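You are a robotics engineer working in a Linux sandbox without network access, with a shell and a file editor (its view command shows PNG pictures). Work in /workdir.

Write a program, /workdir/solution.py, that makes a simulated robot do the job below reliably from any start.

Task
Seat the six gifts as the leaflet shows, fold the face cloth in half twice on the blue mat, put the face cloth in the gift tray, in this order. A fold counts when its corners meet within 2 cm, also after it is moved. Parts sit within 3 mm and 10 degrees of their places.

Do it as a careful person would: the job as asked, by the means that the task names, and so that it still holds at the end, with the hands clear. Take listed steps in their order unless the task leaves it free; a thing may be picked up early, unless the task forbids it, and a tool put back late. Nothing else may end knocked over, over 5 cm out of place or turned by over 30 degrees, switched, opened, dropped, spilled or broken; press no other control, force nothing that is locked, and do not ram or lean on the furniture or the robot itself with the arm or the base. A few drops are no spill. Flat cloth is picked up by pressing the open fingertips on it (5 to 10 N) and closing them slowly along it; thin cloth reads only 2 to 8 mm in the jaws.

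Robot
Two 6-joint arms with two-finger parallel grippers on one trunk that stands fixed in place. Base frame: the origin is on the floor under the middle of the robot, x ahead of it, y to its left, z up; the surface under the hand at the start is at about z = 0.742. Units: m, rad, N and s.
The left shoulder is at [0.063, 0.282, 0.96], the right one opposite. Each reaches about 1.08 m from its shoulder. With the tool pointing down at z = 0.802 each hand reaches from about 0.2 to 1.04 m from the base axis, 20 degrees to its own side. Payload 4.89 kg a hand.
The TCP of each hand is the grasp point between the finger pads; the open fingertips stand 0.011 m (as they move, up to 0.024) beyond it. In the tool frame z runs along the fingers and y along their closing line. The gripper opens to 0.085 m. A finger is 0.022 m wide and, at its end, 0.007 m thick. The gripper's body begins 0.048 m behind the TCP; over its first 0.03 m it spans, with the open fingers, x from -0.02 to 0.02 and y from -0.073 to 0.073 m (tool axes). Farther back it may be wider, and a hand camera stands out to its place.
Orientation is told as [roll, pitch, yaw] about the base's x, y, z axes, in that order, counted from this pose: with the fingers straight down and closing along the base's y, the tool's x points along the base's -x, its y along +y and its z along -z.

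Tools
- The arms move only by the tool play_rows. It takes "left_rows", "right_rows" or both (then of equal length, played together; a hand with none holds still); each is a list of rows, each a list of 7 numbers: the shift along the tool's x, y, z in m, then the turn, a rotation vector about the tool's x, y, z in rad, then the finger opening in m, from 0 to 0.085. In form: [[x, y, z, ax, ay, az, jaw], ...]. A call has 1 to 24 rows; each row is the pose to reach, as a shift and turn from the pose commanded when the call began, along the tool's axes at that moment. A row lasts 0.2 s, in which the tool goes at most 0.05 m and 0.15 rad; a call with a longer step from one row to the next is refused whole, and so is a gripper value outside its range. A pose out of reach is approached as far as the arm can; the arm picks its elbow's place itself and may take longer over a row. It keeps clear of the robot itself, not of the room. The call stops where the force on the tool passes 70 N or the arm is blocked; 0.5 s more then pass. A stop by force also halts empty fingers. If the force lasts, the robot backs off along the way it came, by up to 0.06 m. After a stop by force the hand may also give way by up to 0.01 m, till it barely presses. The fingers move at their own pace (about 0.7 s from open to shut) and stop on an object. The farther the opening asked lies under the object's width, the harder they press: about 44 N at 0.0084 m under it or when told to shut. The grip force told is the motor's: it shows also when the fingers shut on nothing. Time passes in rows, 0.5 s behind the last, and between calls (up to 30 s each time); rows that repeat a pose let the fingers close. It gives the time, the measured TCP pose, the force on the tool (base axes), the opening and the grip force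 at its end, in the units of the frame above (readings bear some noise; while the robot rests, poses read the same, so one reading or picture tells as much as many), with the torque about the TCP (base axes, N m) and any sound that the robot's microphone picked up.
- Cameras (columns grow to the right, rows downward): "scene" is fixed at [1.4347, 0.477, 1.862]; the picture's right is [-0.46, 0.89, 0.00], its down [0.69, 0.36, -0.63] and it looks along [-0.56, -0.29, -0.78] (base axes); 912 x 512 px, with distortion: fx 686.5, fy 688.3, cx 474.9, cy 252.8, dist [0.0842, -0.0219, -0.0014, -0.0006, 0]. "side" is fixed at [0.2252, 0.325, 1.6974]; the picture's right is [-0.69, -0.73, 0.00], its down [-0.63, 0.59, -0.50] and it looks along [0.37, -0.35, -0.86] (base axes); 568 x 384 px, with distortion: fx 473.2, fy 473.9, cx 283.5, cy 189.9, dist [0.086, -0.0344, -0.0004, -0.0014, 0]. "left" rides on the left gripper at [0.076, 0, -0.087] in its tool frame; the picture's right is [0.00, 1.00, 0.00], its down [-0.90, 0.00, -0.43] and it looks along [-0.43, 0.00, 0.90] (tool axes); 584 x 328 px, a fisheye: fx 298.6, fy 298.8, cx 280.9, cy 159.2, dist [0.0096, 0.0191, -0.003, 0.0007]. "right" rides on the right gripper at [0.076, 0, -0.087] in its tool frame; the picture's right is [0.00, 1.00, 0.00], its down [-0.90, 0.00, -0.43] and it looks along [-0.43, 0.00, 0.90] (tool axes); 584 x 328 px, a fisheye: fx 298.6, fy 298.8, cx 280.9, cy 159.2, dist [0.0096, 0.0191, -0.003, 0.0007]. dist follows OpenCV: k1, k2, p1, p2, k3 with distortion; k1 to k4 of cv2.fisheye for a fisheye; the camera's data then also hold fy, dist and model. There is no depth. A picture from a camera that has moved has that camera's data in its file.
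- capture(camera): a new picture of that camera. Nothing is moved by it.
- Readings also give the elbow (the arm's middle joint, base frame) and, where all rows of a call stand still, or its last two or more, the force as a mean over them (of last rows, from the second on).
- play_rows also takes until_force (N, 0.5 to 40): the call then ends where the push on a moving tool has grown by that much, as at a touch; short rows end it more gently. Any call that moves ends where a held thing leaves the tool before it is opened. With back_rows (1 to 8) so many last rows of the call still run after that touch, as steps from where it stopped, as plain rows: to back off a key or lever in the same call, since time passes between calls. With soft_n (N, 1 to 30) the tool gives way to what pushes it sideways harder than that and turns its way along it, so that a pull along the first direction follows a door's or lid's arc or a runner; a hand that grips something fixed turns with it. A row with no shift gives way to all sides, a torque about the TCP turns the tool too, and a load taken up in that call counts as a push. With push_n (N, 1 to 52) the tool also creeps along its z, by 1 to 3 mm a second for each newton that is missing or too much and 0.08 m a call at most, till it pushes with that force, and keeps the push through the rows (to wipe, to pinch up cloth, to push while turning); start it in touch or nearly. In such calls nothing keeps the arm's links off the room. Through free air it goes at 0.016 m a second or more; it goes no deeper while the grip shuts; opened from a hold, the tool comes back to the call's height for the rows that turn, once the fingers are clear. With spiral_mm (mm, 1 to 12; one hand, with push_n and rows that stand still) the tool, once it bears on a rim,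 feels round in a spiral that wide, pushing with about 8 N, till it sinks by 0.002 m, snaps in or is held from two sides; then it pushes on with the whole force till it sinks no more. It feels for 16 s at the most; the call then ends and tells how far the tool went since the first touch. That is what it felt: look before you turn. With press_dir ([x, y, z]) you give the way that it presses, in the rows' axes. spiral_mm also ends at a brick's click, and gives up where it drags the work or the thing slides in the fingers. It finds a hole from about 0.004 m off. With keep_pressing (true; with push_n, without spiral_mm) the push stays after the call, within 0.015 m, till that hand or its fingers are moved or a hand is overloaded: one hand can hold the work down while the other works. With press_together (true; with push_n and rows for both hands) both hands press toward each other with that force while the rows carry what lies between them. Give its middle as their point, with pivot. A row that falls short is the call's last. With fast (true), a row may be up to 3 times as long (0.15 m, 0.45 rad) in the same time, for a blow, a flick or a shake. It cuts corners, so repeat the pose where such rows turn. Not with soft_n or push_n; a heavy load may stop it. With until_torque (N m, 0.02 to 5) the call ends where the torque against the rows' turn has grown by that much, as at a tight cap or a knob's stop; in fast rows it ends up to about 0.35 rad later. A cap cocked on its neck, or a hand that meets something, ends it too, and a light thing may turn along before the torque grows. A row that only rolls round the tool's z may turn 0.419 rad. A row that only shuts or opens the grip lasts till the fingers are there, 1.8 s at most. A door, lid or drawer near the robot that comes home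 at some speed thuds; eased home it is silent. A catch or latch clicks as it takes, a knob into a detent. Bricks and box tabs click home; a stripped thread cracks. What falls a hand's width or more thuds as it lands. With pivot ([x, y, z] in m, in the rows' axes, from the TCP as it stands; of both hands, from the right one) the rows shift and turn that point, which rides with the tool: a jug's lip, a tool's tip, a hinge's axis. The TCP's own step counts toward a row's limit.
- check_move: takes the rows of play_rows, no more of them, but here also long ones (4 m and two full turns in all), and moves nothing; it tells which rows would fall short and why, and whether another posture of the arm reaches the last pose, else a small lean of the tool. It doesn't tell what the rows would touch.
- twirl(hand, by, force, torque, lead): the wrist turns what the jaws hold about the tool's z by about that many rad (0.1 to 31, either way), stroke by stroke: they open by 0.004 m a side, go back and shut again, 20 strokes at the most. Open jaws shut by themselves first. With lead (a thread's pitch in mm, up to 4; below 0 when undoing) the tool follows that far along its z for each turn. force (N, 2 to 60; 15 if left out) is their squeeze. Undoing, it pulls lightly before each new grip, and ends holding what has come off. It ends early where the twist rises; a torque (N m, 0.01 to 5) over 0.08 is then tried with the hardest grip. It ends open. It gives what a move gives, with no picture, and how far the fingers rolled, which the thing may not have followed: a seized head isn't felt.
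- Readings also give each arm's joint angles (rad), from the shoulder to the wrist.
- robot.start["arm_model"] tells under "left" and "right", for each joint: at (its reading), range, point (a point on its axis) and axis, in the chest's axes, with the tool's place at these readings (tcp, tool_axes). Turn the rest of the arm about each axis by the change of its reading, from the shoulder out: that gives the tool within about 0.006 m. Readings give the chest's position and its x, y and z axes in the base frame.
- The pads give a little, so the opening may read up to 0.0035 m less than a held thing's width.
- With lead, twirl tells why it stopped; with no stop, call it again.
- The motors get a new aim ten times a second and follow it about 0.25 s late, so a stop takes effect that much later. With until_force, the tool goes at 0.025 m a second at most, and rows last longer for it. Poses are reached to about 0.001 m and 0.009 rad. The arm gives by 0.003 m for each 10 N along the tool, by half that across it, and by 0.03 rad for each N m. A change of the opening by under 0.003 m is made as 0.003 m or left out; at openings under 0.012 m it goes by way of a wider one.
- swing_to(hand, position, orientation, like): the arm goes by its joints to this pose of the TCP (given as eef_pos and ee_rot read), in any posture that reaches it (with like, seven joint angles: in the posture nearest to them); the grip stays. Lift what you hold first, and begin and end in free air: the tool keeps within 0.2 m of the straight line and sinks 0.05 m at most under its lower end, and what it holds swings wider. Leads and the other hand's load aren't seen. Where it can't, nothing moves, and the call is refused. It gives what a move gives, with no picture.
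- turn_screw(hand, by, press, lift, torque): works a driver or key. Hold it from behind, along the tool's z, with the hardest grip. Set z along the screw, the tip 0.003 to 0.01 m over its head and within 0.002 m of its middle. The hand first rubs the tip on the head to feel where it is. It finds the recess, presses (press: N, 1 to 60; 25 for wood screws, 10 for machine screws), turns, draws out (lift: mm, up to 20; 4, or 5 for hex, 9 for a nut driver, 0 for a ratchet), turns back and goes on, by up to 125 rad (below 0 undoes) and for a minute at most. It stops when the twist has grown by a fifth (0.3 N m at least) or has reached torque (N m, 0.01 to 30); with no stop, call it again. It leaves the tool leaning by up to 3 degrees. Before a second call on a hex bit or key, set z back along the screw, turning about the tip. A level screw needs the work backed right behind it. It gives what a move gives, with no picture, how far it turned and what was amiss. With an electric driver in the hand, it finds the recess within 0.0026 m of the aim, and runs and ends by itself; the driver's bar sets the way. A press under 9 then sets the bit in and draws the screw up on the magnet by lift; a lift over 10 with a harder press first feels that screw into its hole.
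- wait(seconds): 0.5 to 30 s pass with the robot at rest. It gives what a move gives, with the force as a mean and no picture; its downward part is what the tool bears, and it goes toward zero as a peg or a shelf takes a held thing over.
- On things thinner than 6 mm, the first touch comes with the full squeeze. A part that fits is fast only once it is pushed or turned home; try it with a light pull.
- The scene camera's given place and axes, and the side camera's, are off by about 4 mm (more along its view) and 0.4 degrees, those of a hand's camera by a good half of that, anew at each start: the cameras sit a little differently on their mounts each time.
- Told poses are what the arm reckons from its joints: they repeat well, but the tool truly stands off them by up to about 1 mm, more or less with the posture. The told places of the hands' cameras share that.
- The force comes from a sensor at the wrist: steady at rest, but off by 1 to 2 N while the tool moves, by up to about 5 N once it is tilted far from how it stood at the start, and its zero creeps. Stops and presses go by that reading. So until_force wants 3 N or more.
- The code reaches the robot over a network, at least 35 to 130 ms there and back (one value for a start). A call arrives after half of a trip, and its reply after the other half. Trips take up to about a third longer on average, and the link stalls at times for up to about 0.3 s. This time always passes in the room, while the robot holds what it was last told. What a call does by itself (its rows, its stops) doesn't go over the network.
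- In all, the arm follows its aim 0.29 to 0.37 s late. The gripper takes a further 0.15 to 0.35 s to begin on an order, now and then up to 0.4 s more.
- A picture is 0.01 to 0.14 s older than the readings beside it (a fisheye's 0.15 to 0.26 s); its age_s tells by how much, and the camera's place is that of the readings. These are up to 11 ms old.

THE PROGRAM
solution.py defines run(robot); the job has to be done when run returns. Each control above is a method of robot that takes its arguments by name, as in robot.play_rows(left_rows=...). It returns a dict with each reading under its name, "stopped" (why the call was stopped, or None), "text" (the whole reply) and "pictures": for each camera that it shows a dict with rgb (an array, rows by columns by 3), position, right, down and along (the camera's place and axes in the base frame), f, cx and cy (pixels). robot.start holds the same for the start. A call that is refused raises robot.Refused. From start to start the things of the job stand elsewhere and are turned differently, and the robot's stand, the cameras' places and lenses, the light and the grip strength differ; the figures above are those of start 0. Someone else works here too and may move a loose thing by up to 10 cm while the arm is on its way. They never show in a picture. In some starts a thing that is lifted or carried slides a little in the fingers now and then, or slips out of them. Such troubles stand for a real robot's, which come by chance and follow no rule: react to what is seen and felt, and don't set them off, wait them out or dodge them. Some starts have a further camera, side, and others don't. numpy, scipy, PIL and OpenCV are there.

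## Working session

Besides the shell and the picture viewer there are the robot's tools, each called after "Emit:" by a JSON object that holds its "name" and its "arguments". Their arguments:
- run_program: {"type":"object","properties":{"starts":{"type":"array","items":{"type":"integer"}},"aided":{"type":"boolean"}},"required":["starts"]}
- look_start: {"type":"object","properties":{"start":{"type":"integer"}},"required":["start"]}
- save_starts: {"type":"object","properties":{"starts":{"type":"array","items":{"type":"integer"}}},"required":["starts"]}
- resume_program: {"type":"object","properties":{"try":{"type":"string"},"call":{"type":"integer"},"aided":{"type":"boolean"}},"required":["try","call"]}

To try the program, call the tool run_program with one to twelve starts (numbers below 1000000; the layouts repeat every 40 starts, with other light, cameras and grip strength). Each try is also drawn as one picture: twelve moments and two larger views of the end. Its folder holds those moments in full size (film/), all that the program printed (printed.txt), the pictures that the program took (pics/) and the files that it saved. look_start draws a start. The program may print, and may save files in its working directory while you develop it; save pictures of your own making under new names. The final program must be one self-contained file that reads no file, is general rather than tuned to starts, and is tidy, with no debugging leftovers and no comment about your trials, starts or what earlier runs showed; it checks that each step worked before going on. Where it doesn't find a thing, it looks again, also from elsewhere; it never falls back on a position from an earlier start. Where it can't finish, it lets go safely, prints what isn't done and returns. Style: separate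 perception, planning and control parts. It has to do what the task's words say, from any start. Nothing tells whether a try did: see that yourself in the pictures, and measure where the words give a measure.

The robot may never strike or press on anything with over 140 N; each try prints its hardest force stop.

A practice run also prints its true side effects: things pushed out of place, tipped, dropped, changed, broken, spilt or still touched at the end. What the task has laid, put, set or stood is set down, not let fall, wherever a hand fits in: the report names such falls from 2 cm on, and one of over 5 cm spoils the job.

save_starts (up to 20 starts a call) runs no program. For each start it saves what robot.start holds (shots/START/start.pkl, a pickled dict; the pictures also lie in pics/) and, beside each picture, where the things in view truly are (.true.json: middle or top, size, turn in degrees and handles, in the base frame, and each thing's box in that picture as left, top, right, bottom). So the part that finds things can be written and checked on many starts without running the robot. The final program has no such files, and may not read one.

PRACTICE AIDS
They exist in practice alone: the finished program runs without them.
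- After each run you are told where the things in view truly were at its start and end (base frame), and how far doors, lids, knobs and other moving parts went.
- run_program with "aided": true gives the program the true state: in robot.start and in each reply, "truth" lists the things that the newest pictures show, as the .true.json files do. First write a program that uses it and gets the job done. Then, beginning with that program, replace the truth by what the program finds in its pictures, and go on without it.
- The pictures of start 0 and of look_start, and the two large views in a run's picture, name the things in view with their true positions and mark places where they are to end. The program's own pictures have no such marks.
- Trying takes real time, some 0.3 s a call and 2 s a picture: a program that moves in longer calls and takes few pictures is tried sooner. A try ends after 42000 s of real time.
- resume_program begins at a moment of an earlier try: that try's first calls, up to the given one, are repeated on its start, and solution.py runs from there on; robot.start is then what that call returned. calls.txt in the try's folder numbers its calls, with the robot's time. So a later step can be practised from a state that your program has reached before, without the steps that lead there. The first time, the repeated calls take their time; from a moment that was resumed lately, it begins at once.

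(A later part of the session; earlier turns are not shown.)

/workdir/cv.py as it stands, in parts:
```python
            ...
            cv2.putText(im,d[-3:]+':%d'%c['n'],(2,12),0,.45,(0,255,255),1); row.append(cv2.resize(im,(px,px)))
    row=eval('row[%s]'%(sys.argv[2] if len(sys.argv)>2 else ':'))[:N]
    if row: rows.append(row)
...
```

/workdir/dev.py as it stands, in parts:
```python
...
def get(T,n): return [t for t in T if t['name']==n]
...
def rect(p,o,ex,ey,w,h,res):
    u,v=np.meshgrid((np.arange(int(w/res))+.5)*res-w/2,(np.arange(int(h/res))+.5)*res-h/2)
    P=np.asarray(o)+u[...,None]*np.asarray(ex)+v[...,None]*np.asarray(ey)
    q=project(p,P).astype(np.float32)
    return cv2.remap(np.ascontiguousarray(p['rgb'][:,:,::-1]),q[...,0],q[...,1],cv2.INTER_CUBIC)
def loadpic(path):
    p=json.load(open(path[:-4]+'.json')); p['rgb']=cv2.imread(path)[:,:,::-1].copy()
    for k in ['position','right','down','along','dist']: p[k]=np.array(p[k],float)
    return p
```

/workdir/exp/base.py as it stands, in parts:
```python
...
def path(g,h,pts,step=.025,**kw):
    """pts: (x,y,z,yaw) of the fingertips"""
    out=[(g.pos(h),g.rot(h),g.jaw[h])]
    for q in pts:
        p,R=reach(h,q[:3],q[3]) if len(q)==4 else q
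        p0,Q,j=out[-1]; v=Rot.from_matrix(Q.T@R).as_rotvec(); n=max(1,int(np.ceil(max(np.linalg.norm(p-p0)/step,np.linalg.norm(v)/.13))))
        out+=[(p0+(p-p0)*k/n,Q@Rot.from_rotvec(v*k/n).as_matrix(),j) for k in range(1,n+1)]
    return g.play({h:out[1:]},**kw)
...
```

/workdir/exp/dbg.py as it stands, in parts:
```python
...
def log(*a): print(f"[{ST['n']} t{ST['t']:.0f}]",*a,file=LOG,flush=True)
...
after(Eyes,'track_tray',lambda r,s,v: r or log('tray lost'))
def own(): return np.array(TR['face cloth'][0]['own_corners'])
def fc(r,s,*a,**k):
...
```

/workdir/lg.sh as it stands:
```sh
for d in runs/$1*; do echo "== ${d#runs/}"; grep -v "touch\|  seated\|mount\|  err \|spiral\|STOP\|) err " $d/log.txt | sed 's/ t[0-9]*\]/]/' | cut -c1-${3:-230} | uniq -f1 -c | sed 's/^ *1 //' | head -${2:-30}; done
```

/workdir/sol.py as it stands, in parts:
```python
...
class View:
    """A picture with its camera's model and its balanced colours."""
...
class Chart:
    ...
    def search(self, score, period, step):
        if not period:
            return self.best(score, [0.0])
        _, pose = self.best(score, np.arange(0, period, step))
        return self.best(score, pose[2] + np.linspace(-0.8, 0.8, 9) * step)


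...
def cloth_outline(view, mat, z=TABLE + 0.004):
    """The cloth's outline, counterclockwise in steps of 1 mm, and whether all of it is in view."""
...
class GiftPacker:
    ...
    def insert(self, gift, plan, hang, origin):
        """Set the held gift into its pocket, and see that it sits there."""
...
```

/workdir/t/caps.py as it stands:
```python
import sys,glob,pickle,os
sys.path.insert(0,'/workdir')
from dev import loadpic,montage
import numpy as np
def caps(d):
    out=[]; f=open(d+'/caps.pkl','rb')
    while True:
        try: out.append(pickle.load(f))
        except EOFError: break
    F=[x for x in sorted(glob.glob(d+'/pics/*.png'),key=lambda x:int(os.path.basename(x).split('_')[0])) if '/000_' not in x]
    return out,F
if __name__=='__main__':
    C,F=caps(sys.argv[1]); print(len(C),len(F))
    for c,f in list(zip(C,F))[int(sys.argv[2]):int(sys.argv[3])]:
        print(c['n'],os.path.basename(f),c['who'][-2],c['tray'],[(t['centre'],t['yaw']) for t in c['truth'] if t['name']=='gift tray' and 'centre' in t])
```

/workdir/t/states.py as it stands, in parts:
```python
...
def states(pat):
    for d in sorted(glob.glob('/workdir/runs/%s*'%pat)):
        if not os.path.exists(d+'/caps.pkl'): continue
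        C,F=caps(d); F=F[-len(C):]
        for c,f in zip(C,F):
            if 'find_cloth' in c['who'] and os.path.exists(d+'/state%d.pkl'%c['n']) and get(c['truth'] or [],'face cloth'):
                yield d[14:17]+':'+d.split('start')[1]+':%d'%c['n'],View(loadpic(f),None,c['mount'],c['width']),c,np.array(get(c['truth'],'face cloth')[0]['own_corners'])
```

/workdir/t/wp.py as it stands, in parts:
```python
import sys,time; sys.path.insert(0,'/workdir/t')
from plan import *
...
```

Emit:
{"name": "run_program", "arguments": {"starts": [121,122,123,126,129,134], "aided": true}}

```text
start 121: the program ran to its end; ended at 311 s after 173 calls; force stops 1, the hardest at 70 N; side effects: none; picture: runs/035_start121/film.png
truly, at the start (base frame, m): gift tray middle [0.368, 0.004, 0.759], turned -171.0 degrees; face cream jar middle [0.558, -0.081, 0.76], turned 60.0 degrees; serum bottle middle [0.708, 0.085, 0.754], turned 97.0 degrees; eye cream pot middle [0.593, 0.104, 0.756], turned -176.0 degrees; lip balm pot middle [0.745, -0.14, 0.756], turned -174.0 degrees; guest soap middle [0.607, 0.002, 0.754], turned 160.0 degrees; guest soap middle [0.516, 0.036, 0.754], turned 63.0 degrees; face cloth middle [0.885, 0.034, 0.765], its own corners [[0.942, 0.079, 0.745], [0.849, -0.002, 0.748], [0.792, -0.042, 0.745], [0.95, 0.006, 0.762]], 24% lying open; blue mat top [0.619, 0.003, 0.742], turned -173.0 degrees; gift tray top [0.376, -0.048, 0.746], turned -171.0 degrees; gift leaflet middle [0.573, -0.351, 0.873], turned -173.0 degrees; boxed perfume middle [0.846, -0.563, 0.925], turned 104.0 degrees
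truly, at the end (base frame, m): gift tray middle [0.369, 0.005, 0.759], turned -171.0 degrees; face cream jar middle [0.425, 0.102, 0.784], turned 69.0 degrees; serum bottle middle [0.37, 0.094, 0.778], turned -171.0 degrees; eye cream pot middle [0.329, 0.062, 0.78], turned -163.0 degrees; lip balm pot middle [0.32, 0.113, 0.78], turned -135.0 degrees; guest soap middle [0.283, 0.055, 0.778], turned -171.0 degrees; guest soap middle [0.275, 0.104, 0.778], turned 9.0 degrees; face cloth middle [0.885, 0.034, 0.765], its own corners [[0.942, 0.079, 0.745], [0.849, -0.002, 0.748], [0.792, -0.042, 0.745], [0.95, 0.006, 0.762]], 24% lying open; blue mat top [0.619, 0.003, 0.742], turned -173.0 degrees; gift tray top [0.377, -0.048, 0.746], turned -171.0 degrees; gift leaflet middle [0.573, -0.351, 0.873], turned -173.0 degrees
Not done: the honey soap is not seated (a finger met something)

start 122: the program ran to its end; ended at 933 s after 402 calls; force stops 0; side effects: none; picture: runs/035_start122/film.png
truly, at the start (base frame, m): gift tray middle [0.445, -0.188, 0.759], turned 165.0 degrees; face cream jar middle [0.595, -0.355, 0.76], turned -42.0 degrees; serum bottle middle [0.625, -0.269, 0.754], turned -98.0 degrees; eye cream pot middle [0.739, -0.052, 0.756], turned 3.0 degrees; lip balm pot middle [0.679, -0.405, 0.756], turned 57.0 degrees; guest soap middle [0.678, -0.209, 0.754], turned 23.0 degrees; guest soap middle [0.721, -0.329, 0.754], turned 123.0 degrees; face cloth middle [0.925, -0.289, 0.767], its own corners [[1.0, -0.268, 0.745], [0.88, -0.298, 0.748], [0.806, -0.303, 0.745], [0.953, -0.346, 0.745]], 23% lying open; blue mat top [0.659, -0.224, 0.742], turned 167.0 degrees; gift tray top [0.431, -0.239, 0.746],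 turned 165.0 degrees; gift leaflet middle [0.469, -0.519, 0.873], turned 167.0 degrees
truly, at the end (base frame, m): gift tray middle [0.446, -0.19, 0.759], turned 165.0 degrees; face cream jar middle [0.535, -0.123, 0.784], turned -58.0 degrees; serum bottle middle [0.483, -0.108, 0.778], turned 165.0 degrees; eye cream pot middle [0.432, -0.12, 0.78], turned 16.0 degrees; lip balm pot middle [0.446, -0.072, 0.78], turned 75.0 degrees; guest soap middle [0.389, -0.108, 0.778], turned -15.0 degrees; guest soap middle [0.402, -0.06, 0.778], turned 165.0 degrees; face cloth middle [0.725, -0.236, 0.746], its own corners [[0.775, -0.382, 0.766], [0.824, -0.132, 0.764], [0.634, -0.081, 0.745], [0.58, -0.333, 0.75]], 88% lying open; blue mat top [0.659, -0.224, 0.742], turned 167.0 degrees; gift tray top [0.432, -0.241, 0.746], turned 165.0 degrees; address label middle [1.149, -0.415, 0.815], turned 167.0 degrees; label feeder middle [1.14, -0.457, 0.777], turned 167.0 degrees; mailer right inner wall middle [1.244, -0.287, 0.741], turned to 0.0 degrees (shut 90.0, open 0.0); gift leaflet middle [0.469, -0.519, 0.873], turned 167.0 degrees; mailer right wall top middle [1.281, -0.295, 0.741], turned to 0.0 degrees (shut 90.0, open 0.0)
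truly, parts that move: mailer right inner wall turns from 90 (shut) to 0 (open) degrees: 0 at the start, 0 to 0 on the way, 0 at the end; mailer right wall top turns from 90 (shut) to 0 (open) degrees: 0 at the start, 0 to 0 on the way, 0 at the end; mailer right lid wing turns from 90 (shut) to 0 (open) degrees: 0 at the start, 0 to 0 on the way, 0 at the end; mailer right back ear turns from 90 (shut) to 0 (open) degrees: 0 at the start, 0 to 0 on the way, 0 at the end; mailer right outer wall turns from 90 (shut) to 0 (open) degrees: -0 at the start, -0 to -0 on the way, -0 at the end; mailer right front ear turns from 90 (shut) to 0 (open) degrees: -0 at the start, -0 to -0 on the way, -0 at the end
Not done: the face cloth could not be spread out

start 123: the program ran to its end; ended at 1850 s after 738 calls; force stops 0; side effects: none; picture: runs/035_start123/film.png
truly, at the start (base frame, m): gift tray middle [0.447, -0.052, 0.759], turned 166.0 degrees; face cream jar middle [0.71, -0.041, 0.76], turned 74.0 degrees; serum bottle middle [0.599, -0.111, 0.754], turned -8.0 degrees; eye cream pot middle [0.715, 0.038, 0.756], turned 50.0 degrees; lip balm pot middle [0.748, -0.204, 0.756], turned -62.0 degrees; guest soap middle [0.668, -0.119, 0.754], turned -171.0 degrees; guest soap middle [0.809, 0.041, 0.754], turned -91.0 degrees; face cloth middle [0.937, -0.096, 0.768], its own corners [[1.009, -0.063, 0.745], [0.897, -0.12, 0.748], [0.835, -0.141, 0.745], [0.984, -0.139, 0.762]], 23% lying open; blue mat top [0.69, -0.09, 0.742], turned 167.0 degrees; gift tray top [0.434, -0.104, 0.746], turned 166.0 degrees; gift leaflet middle [0.459, -0.395, 0.873], turned 167.0 degrees; boxed perfume middle [0.705, -0.7, 0.925], turned 83.0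 degrees
truly, at the end (base frame, m): gift tray middle [0.447, -0.055, 0.759], turned 165.0 degrees; face cream jar middle [0.537, 0.012, 0.784], turned 60.0 degrees; serum bottle middle [0.485, 0.027, 0.778], turned 165.0 degrees; eye cream pot middle [0.433, 0.015, 0.78], turned 35.0 degrees; lip balm pot middle [0.447, 0.063, 0.78], turned -76.0 degrees; guest soap middle [0.39, 0.027, 0.778], turned 165.0 degrees; guest soap middle [0.402, 0.075, 0.778], turned -15.0 degrees; face cloth middle [0.423, -0.109, 0.758], its own corners [[0.486, -0.16, 0.766], [0.475, -0.181, 0.758], [0.478, -0.176, 0.752], [0.479, -0.162, 0.749]], 28% lying open; blue mat top [0.69, -0.09, 0.742], turned 167.0 degrees; gift tray top [0.433, -0.106, 0.746], turned 165.0 degrees; gift leaflet middle [0.459, -0.395, 0.873], turned 167.0 degrees
truly, parts that move: mailer right inner wall turns from 90 (shut) to 0 (open) degrees: 0 at the start, 0 to 0 on the way, 0 at the end; mailer right wall top turns from 90 (shut) to 0 (open) degrees: 0 at the start, 0 to 0 on the way, 0 at the end; mailer right outer wall turns from 90 (shut) to 0 (open) degrees: -0 at the start, -0 to -0 on the way, -0 at the end; mailer right front ear turns from 90 (shut) to 0 (open) degrees: -0 at the start, -0 to -0 on the way, -0 at the end; mailer right back ear turns from 90 (shut) to 0 (open) degrees: 0 at the start, 0 to 0 on the way, 0 at the end; mailer right lid wing turns from 90 (shut) to 0 (open) degrees: 0 at the start, 0 to 0 on the way, 0 at the end

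start 126: the program ran to its end; ended at 1634 s after 631 calls; force stops 1, the hardest at 70 N; side effects: none; picture: runs/035_start126/film.png
truly, at the start (base frame, m): gift tray middle [0.409, 0.045, 0.759], turned 179.0 degrees; face cream jar middle [0.517, -0.207, 0.76], turned -168.0 degrees; serum bottle middle [0.708, 0.077, 0.754], turned 67.0 degrees; eye cream pot middle [0.706, -0.158, 0.756], turned -94.0 degrees; lip balm pot middle [0.673, -0.03, 0.756], turned 79.0 degrees; guest soap middle [0.558, -0.079, 0.754], turned 83.0 degrees; guest soap middle [0.581, 0.122, 0.754], turned 143.0 degrees; face cloth middle [0.896, -0.019, 0.77], its own corners [[0.972, -0.011, 0.745], [0.851, -0.031, 0.746], [0.773, -0.022, 0.745], [0.938, -0.064, 0.771]], 23% lying open; blue mat top [0.648, -0.041, 0.742], turned 175.0 degrees; gift tray top [0.408, -0.007, 0.746], turned 179.0 degrees; gift leaflet middle [0.535, -0.368, 0.873], turned 174.0 degrees
truly, at the end (base frame, m): gift tray middle [0.41, 0.038, 0.759], turned 179.0 degrees; face cream jar middle [0.482, 0.124, 0.784], turned -170.0 degrees; serum bottle middle [0.427, 0.125, 0.778], turned 179.0 degrees; eye cream pot middle [0.38, 0.102, 0.78], turned -95.0 degrees; lip balm pot middle [0.382, 0.153, 0.78], turned 81.0 degrees; guest soap middle [0.335, 0.103, 0.778], turned -2.0 degrees; guest soap middle [0.336, 0.153, 0.778], turned 178.0 degrees; face cloth middle [0.621, 0.124, 0.762], its own corners [[0.545, 0.063, 0.751], [0.635, 0.063, 0.745], [0.648, 0.142, 0.745], [0.6, 0.083, 0.744]], 29% lying open; blue mat top [0.648, -0.041, 0.742], turned 175.0 degrees; gift tray top [0.409, -0.015, 0.746], turned 179.0 degrees; gift leaflet middle [0.535, -0.368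, 0.873], turned 174.0 degrees
truly, parts that move: mailer right inner wall turns from 90 (shut) to 0 (open) degrees: 0 at the start, 0 to 0 on the way, 0 at the end; mailer right wall top turns from 90 (shut) to 0 (open) degrees: 0 at the start, 0 to 0 on the way, 0 at the end; mailer right outer wall turns from 90 (shut) to 0 (open) degrees: -0 at the start, -0 to -0 on the way, -0 at the end; mailer right front ear turns from 90 (shut) to 0 (open) degrees: -0 at the start, -0 to -0 on the way, -0 at the end; mailer right back ear turns from 90 (shut) to 0 (open) degrees: 0 at the start, 0 to 0 on the way, 0 at the end; mailer right lid wing turns from 90 (shut) to 0 (open) degrees: 0 at the start, 0 to 0 on the way, 0 at the end
Not done: the face cloth could not be spread out

start 129: the program ran to its end; ended at 1697 s after 713 calls; force stops 0; side effects: none; picture: runs/035_start129/film.png
truly, at the start (base frame, m): gift tray middle [0.388, -0.255, 0.759], turned -169.0 degrees; face cream jar middle [0.57, -0.236, 0.76], turned 121.0 degrees; serum bottle middle [0.677, -0.272, 0.754], turned -20.0 degrees; eye cream pot middle [0.665, -0.17, 0.756], turned 137.0 degrees; lip balm pot middle [0.567, -0.435, 0.756], turned 41.0 degrees; guest soap middle [0.712, -0.357, 0.754], turned -18.0 degrees; guest soap middle [0.589, -0.358, 0.754], turned 156.0 degrees; face cloth middle [0.861, -0.187, 0.767], its own corners [[0.896, -0.123, 0.745], [0.842, -0.235, 0.747], [0.804, -0.292, 0.745], [0.921, -0.187, 0.776]], 24% lying open; blue mat top [0.629, -0.273, 0.742], turned -174.0 degrees; gift tray top [0.398, -0.307, 0.746], turned -169.0 degrees; gift leaflet middle [0.66, -0.608, 0.873], turned -174.0 degrees
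truly, at the end (base frame, m): gift tray middle [0.393, -0.253, 0.759], turned -170.0 degrees; face cream jar middle [0.446, -0.154, 0.784], turned 134.0 degrees; serum bottle middle [0.392, -0.165, 0.778], turned -170.0 degrees; eye cream pot middle [0.351, -0.197, 0.78], turned 145.0 degrees; lip balm pot middle [0.342, -0.146, 0.78], turned 51.0 degrees; guest soap middle [0.307, -0.205, 0.778], turned 10.0 degrees; guest soap middle [0.298, -0.155, 0.778], turned -170.0 degrees; face cloth middle [0.404, -0.305, 0.759], its own corners [[0.33, -0.262, 0.758], [0.327, -0.259, 0.752], [0.342, -0.251, 0.749], [0.347, -0.25, 0.769]], 27% lying open; blue mat top [0.629, -0.273, 0.742], turned -174.0 degrees; gift tray top [0.402, -0.306, 0.746], turned -170.0 degrees; gift leaflet middle [0.66, -0.608, 0.873], turned -174.0 degrees
truly, parts that move: mailer right inner wall turns from 90 (shut) to 0 (open) degrees: 0 at the start, 0 to 0 on the way, 0 at the end; mailer right wall top turns from 90 (shut) to 0 (open) degrees: 0 at the start, 0 to 0 on the way, 0 at the end; mailer right back ear turns from 90 (shut) to 0 (open) degrees: 0 at the start, 0 to 0 on the way, 0 at the end; mailer right outer wall turns from 90 (shut) to 0 (open) degrees: -0 at the start, -0 to -0 on the way, -0 at the end

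start 134: the program ran to its end; ended at 1178 s after 477 calls; force stops 0; side effects: none; picture: runs/035_start134/film.png
truly, at the start (base frame, m): gift tray middle [0.395, 0.107, 0.759], turned -168.0 degrees; face cream jar middle [0.674, 0.093, 0.76], turned 0.0 degrees; serum bottle middle [0.631, -0.028, 0.754], turned 125.0 degrees; eye cream pot middle [0.684, 0.263, 0.756], turned -96.0 degrees; lip balm pot middle [0.537, 0.196, 0.756], turned 37.0 degrees; guest soap middle [0.572, 0.114, 0.754], turned 72.0 degrees; guest soap middle [0.584, 0.038, 0.754], turned -81.0 degrees; face cloth middle [0.829, 0.217, 0.768], its own corners [[0.879, 0.284, 0.745], [0.805, 0.181, 0.746], [0.756, 0.132, 0.745], [0.894, 0.197, 0.75]], 23% lying open; blue mat top [0.636, 0.124, 0.742], turned -168.0 degrees; gift tray top [0.406, 0.055, 0.746], turned -168.0 degrees; gift leaflet middle [0.603, -0.23, 0.873], turned -172.0 degrees
truly, at the end (base frame, m): gift tray middle [0.395, 0.106, 0.759], turned -168.0 degrees; face cream jar middle [0.445, 0.207, 0.784], turned 13.0 degrees; serum bottle middle [0.391, 0.195, 0.778], turned -168.0 degrees; eye cream pot middle [0.35, 0.162, 0.78], turned -84.0 degrees; lip balm pot middle [0.341, 0.211, 0.78], turned 49.0 degrees; guest soap middle [0.307, 0.151, 0.778], turned 12.0 degrees; guest soap middle [0.296, 0.2, 0.778], turned -168.0 degrees; face cloth middle [0.8, 0.19, 0.756], its own corners [[0.771, 0.257, 0.751], [0.781, 0.322, 0.748], [0.712, 0.114, 0.753], [0.745, 0.077, 0.75]], 42% lying open; blue mat top [0.636, 0.124, 0.742], turned -168.0 degrees; gift tray top [0.406, 0.054, 0.746], turned -168.0 degrees; address label middle [1.161, 0.159, 0.815], turned -168.0 degrees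; mailer right inner wall middle [1.192, 0.315, 0.741], turned to 0.0 degrees (shut 90.0, open 0.0); label feeder middle [1.17, 0.117, 0.777], turned -168.0 degrees; mailer right wall top middle [1.23, 0.323, 0.741], turned to 0.0 degrees (shut 90.0, open 0.0); mailer right outer wall middle [1.268, 0.332, 0.741], turned to -0.0 degrees (shut 90.0, open 0.0); mailer right front ear middle [1.26, 0.425, 0.741], turned to -0.0 degrees (shut 90.0, open 0.0)
truly, parts that move: mailer right inner wall turns from 90 (shut) to 0 (open) degrees: 0 at the start, 0 to 0 on the way, 0 at the end; mailer right wall top turns from 90 (shut) to 0 (open) degrees: 0 at the start, 0 to 0 on the way, 0 at the end; mailer right outer wall turns from 90 (shut) to 0 (open) degrees: -0 at the start, -0 to -0 on the way, -0 at the end; mailer right front ear turns from 90 (shut) to 0 (open) degrees: -0 at the start, -0 to -0 on the way, -0 at the end; mailer right back ear turns from 90 (shut) to 0 (open) degrees: 0 at the start, 0 to 0 on the way, 0 at the end
Not done: the face cloth could not be spread out
```

```bash
cd /workdir; for s in 122 123 126 129 134; do echo == $s; grep "F1\|F2\|END\|nudged\|FAILED\|PAR" runs/035_start$s/log.txt | sed 's/ t[0-9]*\]/]/; s/sides \[[0-9 ]*\]//; s/  */ /g' | cut -c1-130; done; tail -25 runs/035_start121/log.txt | cut -c1-170
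```

```text
== 122
== 123
[217] PAR 0.037 0.047 0.05 0.015 0.06 0.035
[231] F1 u [-12 -3 14 0] v [-2 -4 -3 -5] z [ 7 16 20 3] 
[244] F1b u [-12 -3 14 0] v [-4 -7 -3 -5] z [ 7 16 20 3] 
[256] F2 u [-14 -5 -3 -26] v [ 5 4 1 -6] z [ 5 10 16 34] SPREAD 24.0
[274] nudged 3 by [-20. -8.] h17.0 [1.5] u [-13 -4 -1 -15] v [ 5 3 2 -1] z [ 3 8 13 28] SPREAD 14.1
[286] nudged 3 by [-6. -8.] h14.0 [3.0] u [-13 -2 1 -13] v [5 9 8 8] z [ 3 7 12 27] SPREAD 14.1
[288] F2b u [-17 -5 -3 -16] v [-6 -3 -4 -3] z [ 3 7 12 27] SPREAD 14.1
[303] END u [-30 2 1 -15] v [-9 -4 -3 0] z [ 7 7 13 27] SPREAD 32.4
[401] PAR 0.037 0.054 0.043 0.026 0.035 0.05
[415] F1 u [-14 -4 13 -1] v [-2 -1 -2 -7] z [ 3 15 17 3] 
[433] nudged 2 by [-8. -6.] h6.0 [3.2] u [-14 -5 6 -3] v [-2 1 -7 -9] z [ 3 15 14 3] 
[436] F1b u [-13 -4 8 -2] v [-7 -5 -1 -2] z [ 3 15 14 3] 
[449] F2 u [-23 -18 1 -8] v [-7 -3 -1 -2] z [ 3 8 15 20] SPREAD 25.1
[462] nudged 3 by [-19. 0.] h17.0 [1.0] u [-23 -22 -5 -16] v [-7 -4 -1 0] z [ 3 8 16 20] SPREAD 19.0
[474] nudged 3 by [-12. -7.] h20.0 [0.6] u [-23 -22 -5 -16] v [-7 -4 -1 0] z [ 3 8 16 20] SPREAD 19.0
[478] F2b u [-20 -19 -2 -13] v [-8 -4 -2 0] z [ 3 8 16 20] SPREAD 19.0
[494] END u [-23 -25 0 -10] v [-21 -24 -2 0] z [ 7 12 7 13] SPREAD 33.3
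[662] PAR 0.037 0.054 0.05 0.015 0.06 0.035
[676] F1 u [-11 -3 14 3] v [ 0 0 -7 -3] z [ 3 16 25 5] 
[689] F1b u [-11 -3 12 2] v [-1 -1 -5 0] z [ 3 16 25 5] 
[702] F2 u [-15 -7 -3 -24] v [-3 -1 -6 -1] z [ 3 9 13 21] SPREAD 21.5
[714] nudged 3 by [10. -5.] h14.0 [2.8] u [-15 -4 6 -13] v [ -3 -2 -11 -3] z [ 3 7 11 20] SPREAD 23.0
[716] F2b u [-25 -14 -4 -23] v [ -2 -2 -11 -3] z [ 3 7 11 20] SPREAD 23.0
[733] END u [-23 -9 -4 -25] v [ -9 -10 -13 -2] z [ 7 10 16 24] SPREAD 23.7
== 126
[140] PAR 0.037 0.04 0.05 0.026 0.048 0.035
[157] F1 u [-12 -4 13 1] v [-2 -8 -3 -8] z [ 3 20 13 8] 
[175] nudged 1 by [-10. -4.] h6.0 [2.8] u [-10 -3 13 1] v [ 4 -3 -2 -8] z [ 3 19 13 7] 
[187] nudged 1 by [-9. -4.] h9.0 [2.1] u [-10 -3 13 1] v [ 4 -2 -2 -8] z [ 3 18 13 7] 
[203] nudged 2 by [9. 0.] h9.0 [1.0] u [-10 -4 10 1] v [ 4 -2 -8 -8] z [ 3 18 13 8] 
[206] F1b u [-10 -4 9 0] v [ 1 -5 -6 -6] z [ 3 18 13 8] 
[219] F2 u [ -9 -4 -2 -18] v [ 2 -2 -7 -5] z [ 3 11 16 22] SPREAD 16.0
[237] nudged 3 by [-11. -12.] h20.0 [0.4] u [ -9 -4 0 -10] v [ 2 -2 -7 2] z [ 3 11 15 21] SPREAD 13.6
[239] F2b u [-11 -5 -2 -12] v [ -1 -5 -10 -1] z [ 3 11 15 21] SPREAD 13.6
[257] END u [-28 -1 0 -11] v [ -1 -9 -15 -7] z [ 7 8 14 23] SPREAD 31.4
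[323] PAR 0.037 0.04 0.05 0.02 0.06 0.035
[339] F1 u [-14 -1 10 1] v [-1 -2 -1 -3] z [ 6 10 17 4] 
[349] F1b u [-15 -2 9 0] v [-3 -3 0 -1] z [ 6 10 17 4] 
[360] F2 u [-14 -3 -2 -15] v [-4 -5 -1 -1] z [ 3 7 13 21] SPREAD 13.3
[367] F2b u [-12 -1 -1 -14] v [-4 -5 -1 -1] z [ 3 7 13 21] SPREAD 13.3
[382] END u [-18 -6 -7 -20] v [-8 -9 -3 -1] z [ 7 9 13 35] SPREAD 16.1
== 129
[229] PAR 0.041 0.047 0.05 0.02 0.06 0.035
[245] F1 u [-11 -3 9 1] v [-1 -6 -4 -5] z [ 5 15 23 13] 
[264] nudged 1 by [5. 6.] h9.0 [1.2] u [-11 -2 9 1] v [ 0 -4 -4 -5] z [ 5 16 22 13] 
[270] F1b u [-13 -4 7 -1] v [-1 -4 -3 -3] z [ 5 16 22 13] 
[281] F2 u [ -8 -1 -1 -18] v [-4 -7 -7 -2] z [ 3 9 15 21] SPREAD 17.5
[299] nudged 3 by [-6. 14.] h14.0 [2.4] u [-8 4 9 -1] v [ -4 -9 -10 -6] z [ 3 6 11 19] SPREAD 18.6
[311] nudged 3 by [ 7. -11.] h17.0 [1.0] u [-8 1 4 -8] v [-4 -6 -7 -1] z [ 3 7 12 20] SPREAD 13.5
[313] F2b u [-14 -5 -2 -14] v [-4 -7 -8 -2] z [ 3 7 12 20] SPREAD 13.5
[324] CYCLE FAILED a hand fell short
[472] PAR 0.037 0.04 0.043 0.02 0.048 0.035
[488] F1 u [-16 -2 13 -1] v [-1 -2 -4 -7] z [ 5 14 21 4] 
[499] F1b u [-16 -2 12 -2] v [-1 -2 -3 -6] z [ 5 14 21 4] 
[511] F2 u [-24 -14 -1 -15] v [ 2 3 0 -6] z [ 3 8 9 21] SPREAD 23.7
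[528] nudged 3 by [13. -7.] h14.0 [2.8] u [-24 -24 -11 -27] v [ 2 11 9 5] z [ 3 8 11 22] SPREAD 16.3
[531] F2b u [-14 -13 0 -16] v [-8 1 -2 -5] z [ 3 8 11 22] SPREAD 16.3
[542] CYCLE FAILED a hand fell short
[613] PAR 0.041 0.047 0.05 0.026 0.035 0.05
[629] F1 u [-15 -1 13 -1] v [ 3 -1 -4 -13] z [ 6 12 21 10] 
[647] nudged 1 by [10. -2.] h9.0 [1.4] u [-14 -3 13 -1] v [ 3 1 -4 -13] z [ 5 14 21 10] 
[663] nudged 2 by [-10. -9.] h7.5 [1.4] u [-14 -5 5 -2] v [ 3 1 -16 -17] z [ 5 14 18 12] 
[665] F1b u [-11 -2 5 -3] v [-1 -2 -4 -4] z [ 5 14 18 12] 
[677] F2 u [-14 -7 -1 -20] v [ 1 0 -4 -2] z [ 3 9 13 26] SPREAD 18.4
[695] nudged 3 by [ 2. 12.] h20.0 [0.0] u [-14 -6 4 -15] v [ 1 1 -1 6] z [ 3 8 13 26] SPREAD 20.5
[698] F2b u [-21 -13 -2 -21] v [-5 -6 -9 -1] z [ 3 8 13 26] SPREAD 20.5
[709] CYCLE FAILED a hand fell short
== 134
[143] PAR 0.037 0.047 0.043 0.026 0.06 0.05
[157] F1 u [-11 0 14 1] v [ 9 -2 -3 -11] z [ 3 9 18 3] 
[176] nudged 1 by [13. -3.] h7.5 [2.4] u [-11 0 14 1] v [ 13 7 -3 -11] z [ 3 10 17 3] 
[190] nudged 1 by [ 9. -2.] h7.5 [2.2] u [-12 -1 14 1] v [ 15 9 -3 -11] z [ 3 10 17 3] 
[209] nudged 2 by [-12. -0.] h7.5 [1.9] u [-12 -1 10 1] v [ 15 9 -12 -11] z [ 3 10 13 3] 
[211] F1b u [-11 -1 8 -1] v [7 0 1 3] z [ 3 10 13 3] 
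[222] F2 u [ -8 2 -2 -15] v [ 2 -7 -3 0] z [ 3 8 16 26] SPREAD 19.0
[240] nudged 3 by [ 6. 10.] h17.0 [1.2] u [-8 2 -1 -7] v [ 2 -7 -4 0] z [ 3 8 15 26] SPREAD 13.0
[242] F2b u [-9 0 -3 -9] v [ 2 -7 -4 0] z [ 3 8 15 26] SPREAD 13.0
[257] END u [-22 1 -3 -8] v [-2 -5 -4 -2] z [ 7 7 17 29] SPREAD 23.7
[64 t146]    touch -0.5 [-0.6 -0.5  0.4]
[68 t151]    seated err [ 0.6 -1.2] 0deg foot 0.766 tilt 0
[70 t154] honey soap left [4.712 0.    0.    0.02 ]  err [-0.5  0.5] 1deg foot 0.742 tilt 0
[79 t173]    touch -0.2 [ 0.3 -0.3  0.4]
[83 t178]    seated err [0.4 0.1] -0deg foot 0.766 tilt 0
[85 t183] sea salt soap left [ 4.712  0.    -3.142  0.02 ]  err [-0.5 -0.6] 1deg foot 0.742 tilt 0
[93 t200]    touch 0.1 [-0.6  0.3  1.6]
[97 t205]    seated err [0.2 0.4] 0deg foot 0.766 tilt 0
[101 t211] CHECK 5 ['err [ 0.3 -0.6] 0deg foot 0.766 tilt 0']
[106 t221] honey soap left [4.712 0.    0.    0.008] Spot(pose=array([ 0.5408, -0.0112,  0.1583]), foot=0.742) err [0.1 2.2] 0deg foot 0.766 tilt 0
[108 t225] STOP stopped in row 7 (left hand): the force on the tool passed its limit at 70 N (the readings are from after the stop); the commanded pose is now the measure
[108 t225] play !! stopped in row 7 (left hand): the force on the tool passed its limit a
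[116 t234] honey soap left [4.712 0.    0.    0.008] Spot(pose=array([ 0.5408, -0.0112,  0.1655]), foot=0.742) err [-0.   2.3] 1deg foot 0.766 tilt 0
[118 t239] seat !! a finger met something
[126 t249] honey soap left [4.712 0.    0.    0.008] Spot(pose=array([ 0.5408, -0.0112,  0.1685]), foot=0.742) err [-0.7  2.3] 0deg foot 0.766 tilt 0
[128 t253] seat !! a finger met something
[136 t262] honey soap left [4.712 0.    0.    0.008] Spot(pose=array([ 0.5408, -0.0112,  0.1664]), foot=0.742) err [-0.6  2. ] 0deg foot 0.766 tilt 0
[138 t266] seat !! a finger met something
[146 t275] honey soap left [4.712 0.    0.    0.008] Spot(pose=array([ 0.5408, -0.0112,  0.1636]), foot=0.742) err [-0.2  2.1] 0deg foot 0.766 tilt 0
[148 t279] seat !! a finger met something
[156 t287] honey soap left [4.712 0.    0.    0.008] Spot(pose=array([ 0.5408, -0.0112,  0.1671]), foot=0.742) err [-0.5  2.1] 0deg foot 0.766 tilt 0
[158 t292] seat !! a finger met something
[166 t300] honey soap left [4.712 0.    0.    0.008] Spot(pose=array([ 0.5408, -0.0112,  0.1675]), foot=0.742) err [-0.1  2.2] 1deg foot 0.766 tilt 0
[168 t305] seat !! a finger met something
[173 t311] real 375
```

```bash
cd /workdir && sh lg.sh 035_start122 70 150 | sed 's/  */ /g'; FLAT=1 N=20 python cv.py 035_start122 && python - <<'E'
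E
sed -i "s/row=eval('row\[%s\]'%(sys.argv\[2\] if len(sys.argv)>2 else ':'))\[:N\]/row=eval('row[%s]'%(sys.argv[2] if len(sys.argv)>2 else ':'))[:None if os.environ.get('FLAT') else N]/" cv.py; FLAT=1 N=9 python cv.py 035_start122
```

```text
== 035_start122
[75] seat !! the honey soap is not in the fingers [(0.0852, 0.0), (0.0248, 0.1)]
[103] play !! stopped in row 7 (right hand): the held thing left the tool; the comma
[127] CHECK 5 ['err [-0.8 0.5] -0deg foot 0.766 tilt 0']
[169] CHECK 6 []
[178] cloth area 0.23 true 0.23 sides [124 74 153 91] diag [197 87] cand 3:32/0.3 0:25/0.4 2:31/0.2 0:40/0.3
[181] aim [('r', 2, 42)]
[184] pinch [('r', 4.8, 20, 'tilt 0.00')]
[191] cloth area 0.52 true 0.52 sides [ 67 245 196 222] diag [300 210] cand 3:0/0.9 3:69/0.4 2:3/0.9 0:3/0.9 1:59/0.9
[194] aim [('r', 2, 38), ('l', 1, 26)]
[197] pinch [('r', 4.8, 20, 'tilt 0.00'), ('l', 7.6, 25, 'tilt 0.15')]
[206] cloth area 0.58 true 0.59 sides [ 58 244 202 228] diag [282 171] cand 1:2/0.9 3:4/0.8
[209] aim [('r', 1, 37), ('l', 3, 38)]
[212] pinch [('r', 8.0, 26, 'tilt 0.00'), ('l', 6.0, 10, 'tilt 0.15')]
[221] cloth area 0.43 true 0.44 sides [221 239 235 241] diag [ 23 279] cand 1:45/0.3 0:0/0.9
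[223] aim [('r', 0, 35)]
[226] pinch [('r', 6.4, 11, 'tilt 0.00')]
[233] cloth area 0.50 true 0.50 sides [186 113 84 205] diag [287 39] cand 3:78/0.4 2:8/0.5 3:88/0.6
[235] aim [('r', 2, 32)]
[238] pinch [('r', 5.6, 20, 'tilt 0.00')]
[245] cloth area 0.37 true 0.37 sides [ 36 254 219 75] diag [281 41] cand 3:5/0.9 3:78/0.8
[247] aim [('r', 3, 49)]
[250] pinch [('r', 13.2, 28, 'tilt 0.00')]
[257] cloth area 0.34 true 0.33 sides [ 91 189 192 128] diag [139 49] cand 3:47/0.6 2:86/0.3 2:14/0.3
[259] aim [('r', 3, 34)]
[262] pinch [('r', 5.6, 23, 'tilt 0.00')]
[269] cloth area 0.43 true 0.44 sides [228 101 145 151] diag [132 222] cand 0:2/0.7
[271] aim [('r', 0, 37)]
[274] pinch [('r', 6.0, 18, 'tilt 0.00')]
[281] cloth area 0.31 true 0.32 sides [163 129 123 183] diag [269 77] cand 0:42/0.2 0:74/0.6
[283] aim [('r', 2, 35)]
[286] pinch [('r', 4.8, 18, 'tilt 0.00')]
[293] cloth area 0.54 true 0.54 sides [133 240 227 142] diag [313 189] cand 2:28/0.2 1:2/1.0 3:3/0.9 0:24/0.4
[296] aim [('r', 2, 49), ('l', 1, 33)]
[299] pinch [('r', 4.8, 29, 'tilt 0.00'), ('l', 4.0, 30, 'tilt 0.30')]
[308] cloth area 0.64 true 0.64 sides [232 252 92 143] diag [230 233] cand 0:1/1.0 2:3/0.9 2:79/0.9
[311] aim [('r', 0, 35), ('l', 2, 37)]
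[314] pinch [('r', 4.4, 29, 'tilt 0.00'), ('l', 6.4, 25, 'tilt 0.45')]
[325] cloth area 0.49 true 0.49 sides [215 211 117 153] diag [165 97] cand 2:5/0.4 2:47/0.3 1:4/1.0
[329] aim [('r', 2, 39), ('l', 1, 39)]
[332] pinch [('r', 8.0, 23, 'tilt 0.00'), ('l', 4.4, 30, 'tilt 0.30')]
[334] play !! stopped in row 4 (left hand): the held thing left the tool; the comman
[345] cloth area 0.36 true 0.36 sides [ 75 202 80 168] diag [209 137] cand 1:83/0.5 3:25/0.4 1:1/0.6 3:76/0.3 0:4/0.6
[347] aim [('r', 1, 35)]
[350] pinch [('r', 6.0, 8, 'tilt 0.45')]
[357] cloth area 0.49 true 0.50 sides [234 193 155 189] diag [185 331] cand 3:51/0.4 0:3/1.0
[359] aim [('r', 0, 38)]
[362] pinch [('r', 7.2, 12, 'tilt 0.00')]
[369] cloth area 0.56 true 0.57 sides [216 155 221 196] diag [334 72] cand 3:3/0.8 1:2/0.8 2:58/0.3 2:3/0.8
[372] aim [('r', 3, 33), ('l', 2, 38)]
[375] pinch [('r', 6.0, 15, 'tilt 0.00'), ('l', 4.4, 30, 'tilt 0.00')]
[386] cloth area 0.91 true 0.92 sides [256 249 228 252] diag [371 324] cand 3:2/1.0 0:1/1.0 2:5/0.8 1:4/1.0
[389] aim [('r', 0, 36), ('l', 1, 38)]
[392] pinch [('r', 4.8, 18, 'tilt 0.00'), ('l', 7.2, 8, 'tilt 0.00')]
[398] spread !! the face cloth could not be spread out
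[402] real 1784
```

View /workdir/v/m0.png

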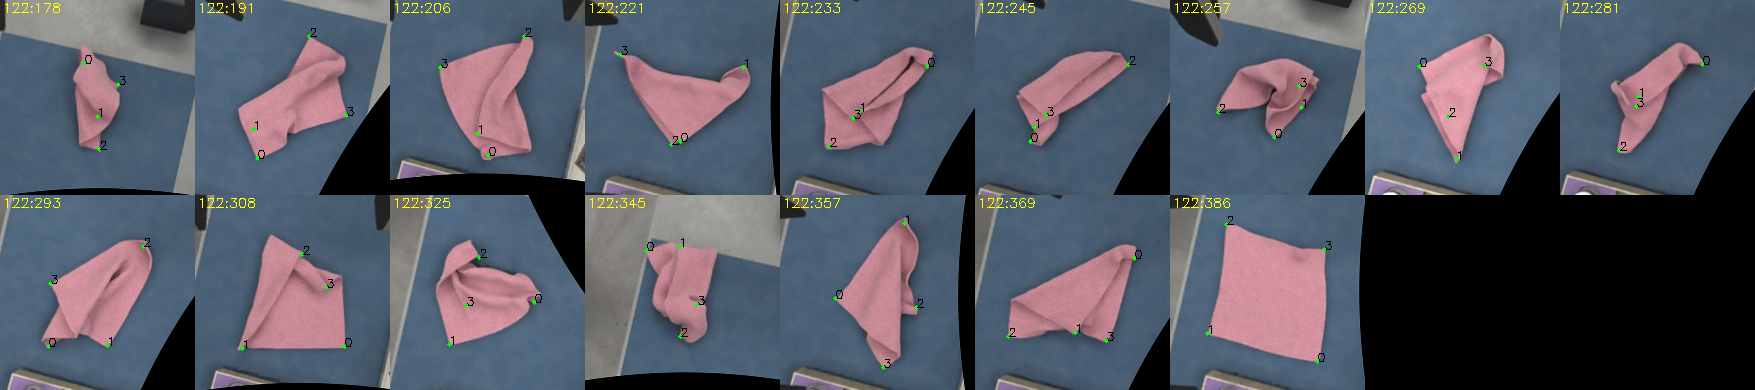

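```bash
cd /workdir && cat > sq.py <<'E'
"""sequence of spreading states with grips drawn: python sq.py run_start ..."""
import sys,glob,os,re
sys.path.insert(0,'/workdir/t')
from caps import *; from dev import *; from sol import *
S=.42; N=int(os.environ.get('N',10)); px=1760//N; ims=[]
for a in sys.argv[1:]:
  for d in sorted(glob.glob('runs/%s*'%a)):
    C,F=caps(d); F=F[-len(C):]; L=open(d+'/log.txt').read().split('\n')
    for c,f in zip(C,F):
        k=[i for i,l in enumerate(L) if l.startswith('[%d '%c['n']) and '] cloth' in l]
        if not k: continue
        nxt=list(itertools.takewhile(lambda l:'] cloth' not in l,L[k[0]+1:])); txt=' '.join(nxt)
        if re.search(r'\] (F1|F2|END)',nxt[0] if nxt else ''): continue
        p=loadpic(f); t=get(c['truth'] or [],'face cloth'); ol=cloth_outline(View(p,None,c['mount'],c['width']),c['mat'])[0]
        o=np.array([*(ol.min(0)+ol.max(0))/2,.746]); r=S/px; im=rect(p,o,[0,-1,0],[-1,0,0],S,S,r)[:px,:px].copy(); U=lambda k:(int((o[1]-k[1])/r+px/2),int((o[0]-k[0])/r+px/2))
        for j,k in enumerate(t[0]['own_corners'] if t else []): cv2.circle(im,U(k),2,(0,255,0),-1); cv2.putText(im,str(j),U(k),0,.4,(0,0,0),1)
        aim=' '.join('%s:%s'%m for l in nxt if 'aim' in l for m in re.findall(r"'., (\d), (\d+)",l.replace("'r'","'r").replace("'l'","'l")))
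        w=' '.join(m for l in nxt if 'pinch [' in l or 'scoop [' in l for m in re.findall(r"'[lr]', ([\d.]+)",l))
        cv2.putText(im,d[-3:]+':%d '%c['n']+aim,(2,12),0,.42,(0,255,255),1); cv2.putText(im,('S ' if 'scoop' in txt else '')+w+(' SLIP' if 'left the' in txt else ' !'+txt.split('!!')[1][:12] if '!!' in txt else ''),(2,px-5),0,.42,(0,255,255),1); ims.append(cv2.resize(im,(px,px)))
ims=eval('ims[%s]'%os.environ.get('R',':'))
cv2.imwrite('v/m0.png',np.vstack([np.hstack(ims[i:i+N]+[np.zeros_like(ims[0])]*(N-len(ims[i:i+N]))) for i in range(0,len(ims),N)])); print(len(ims))
E
python sq.py 035_start126 035_start134 035_start123
```

```text
70
```

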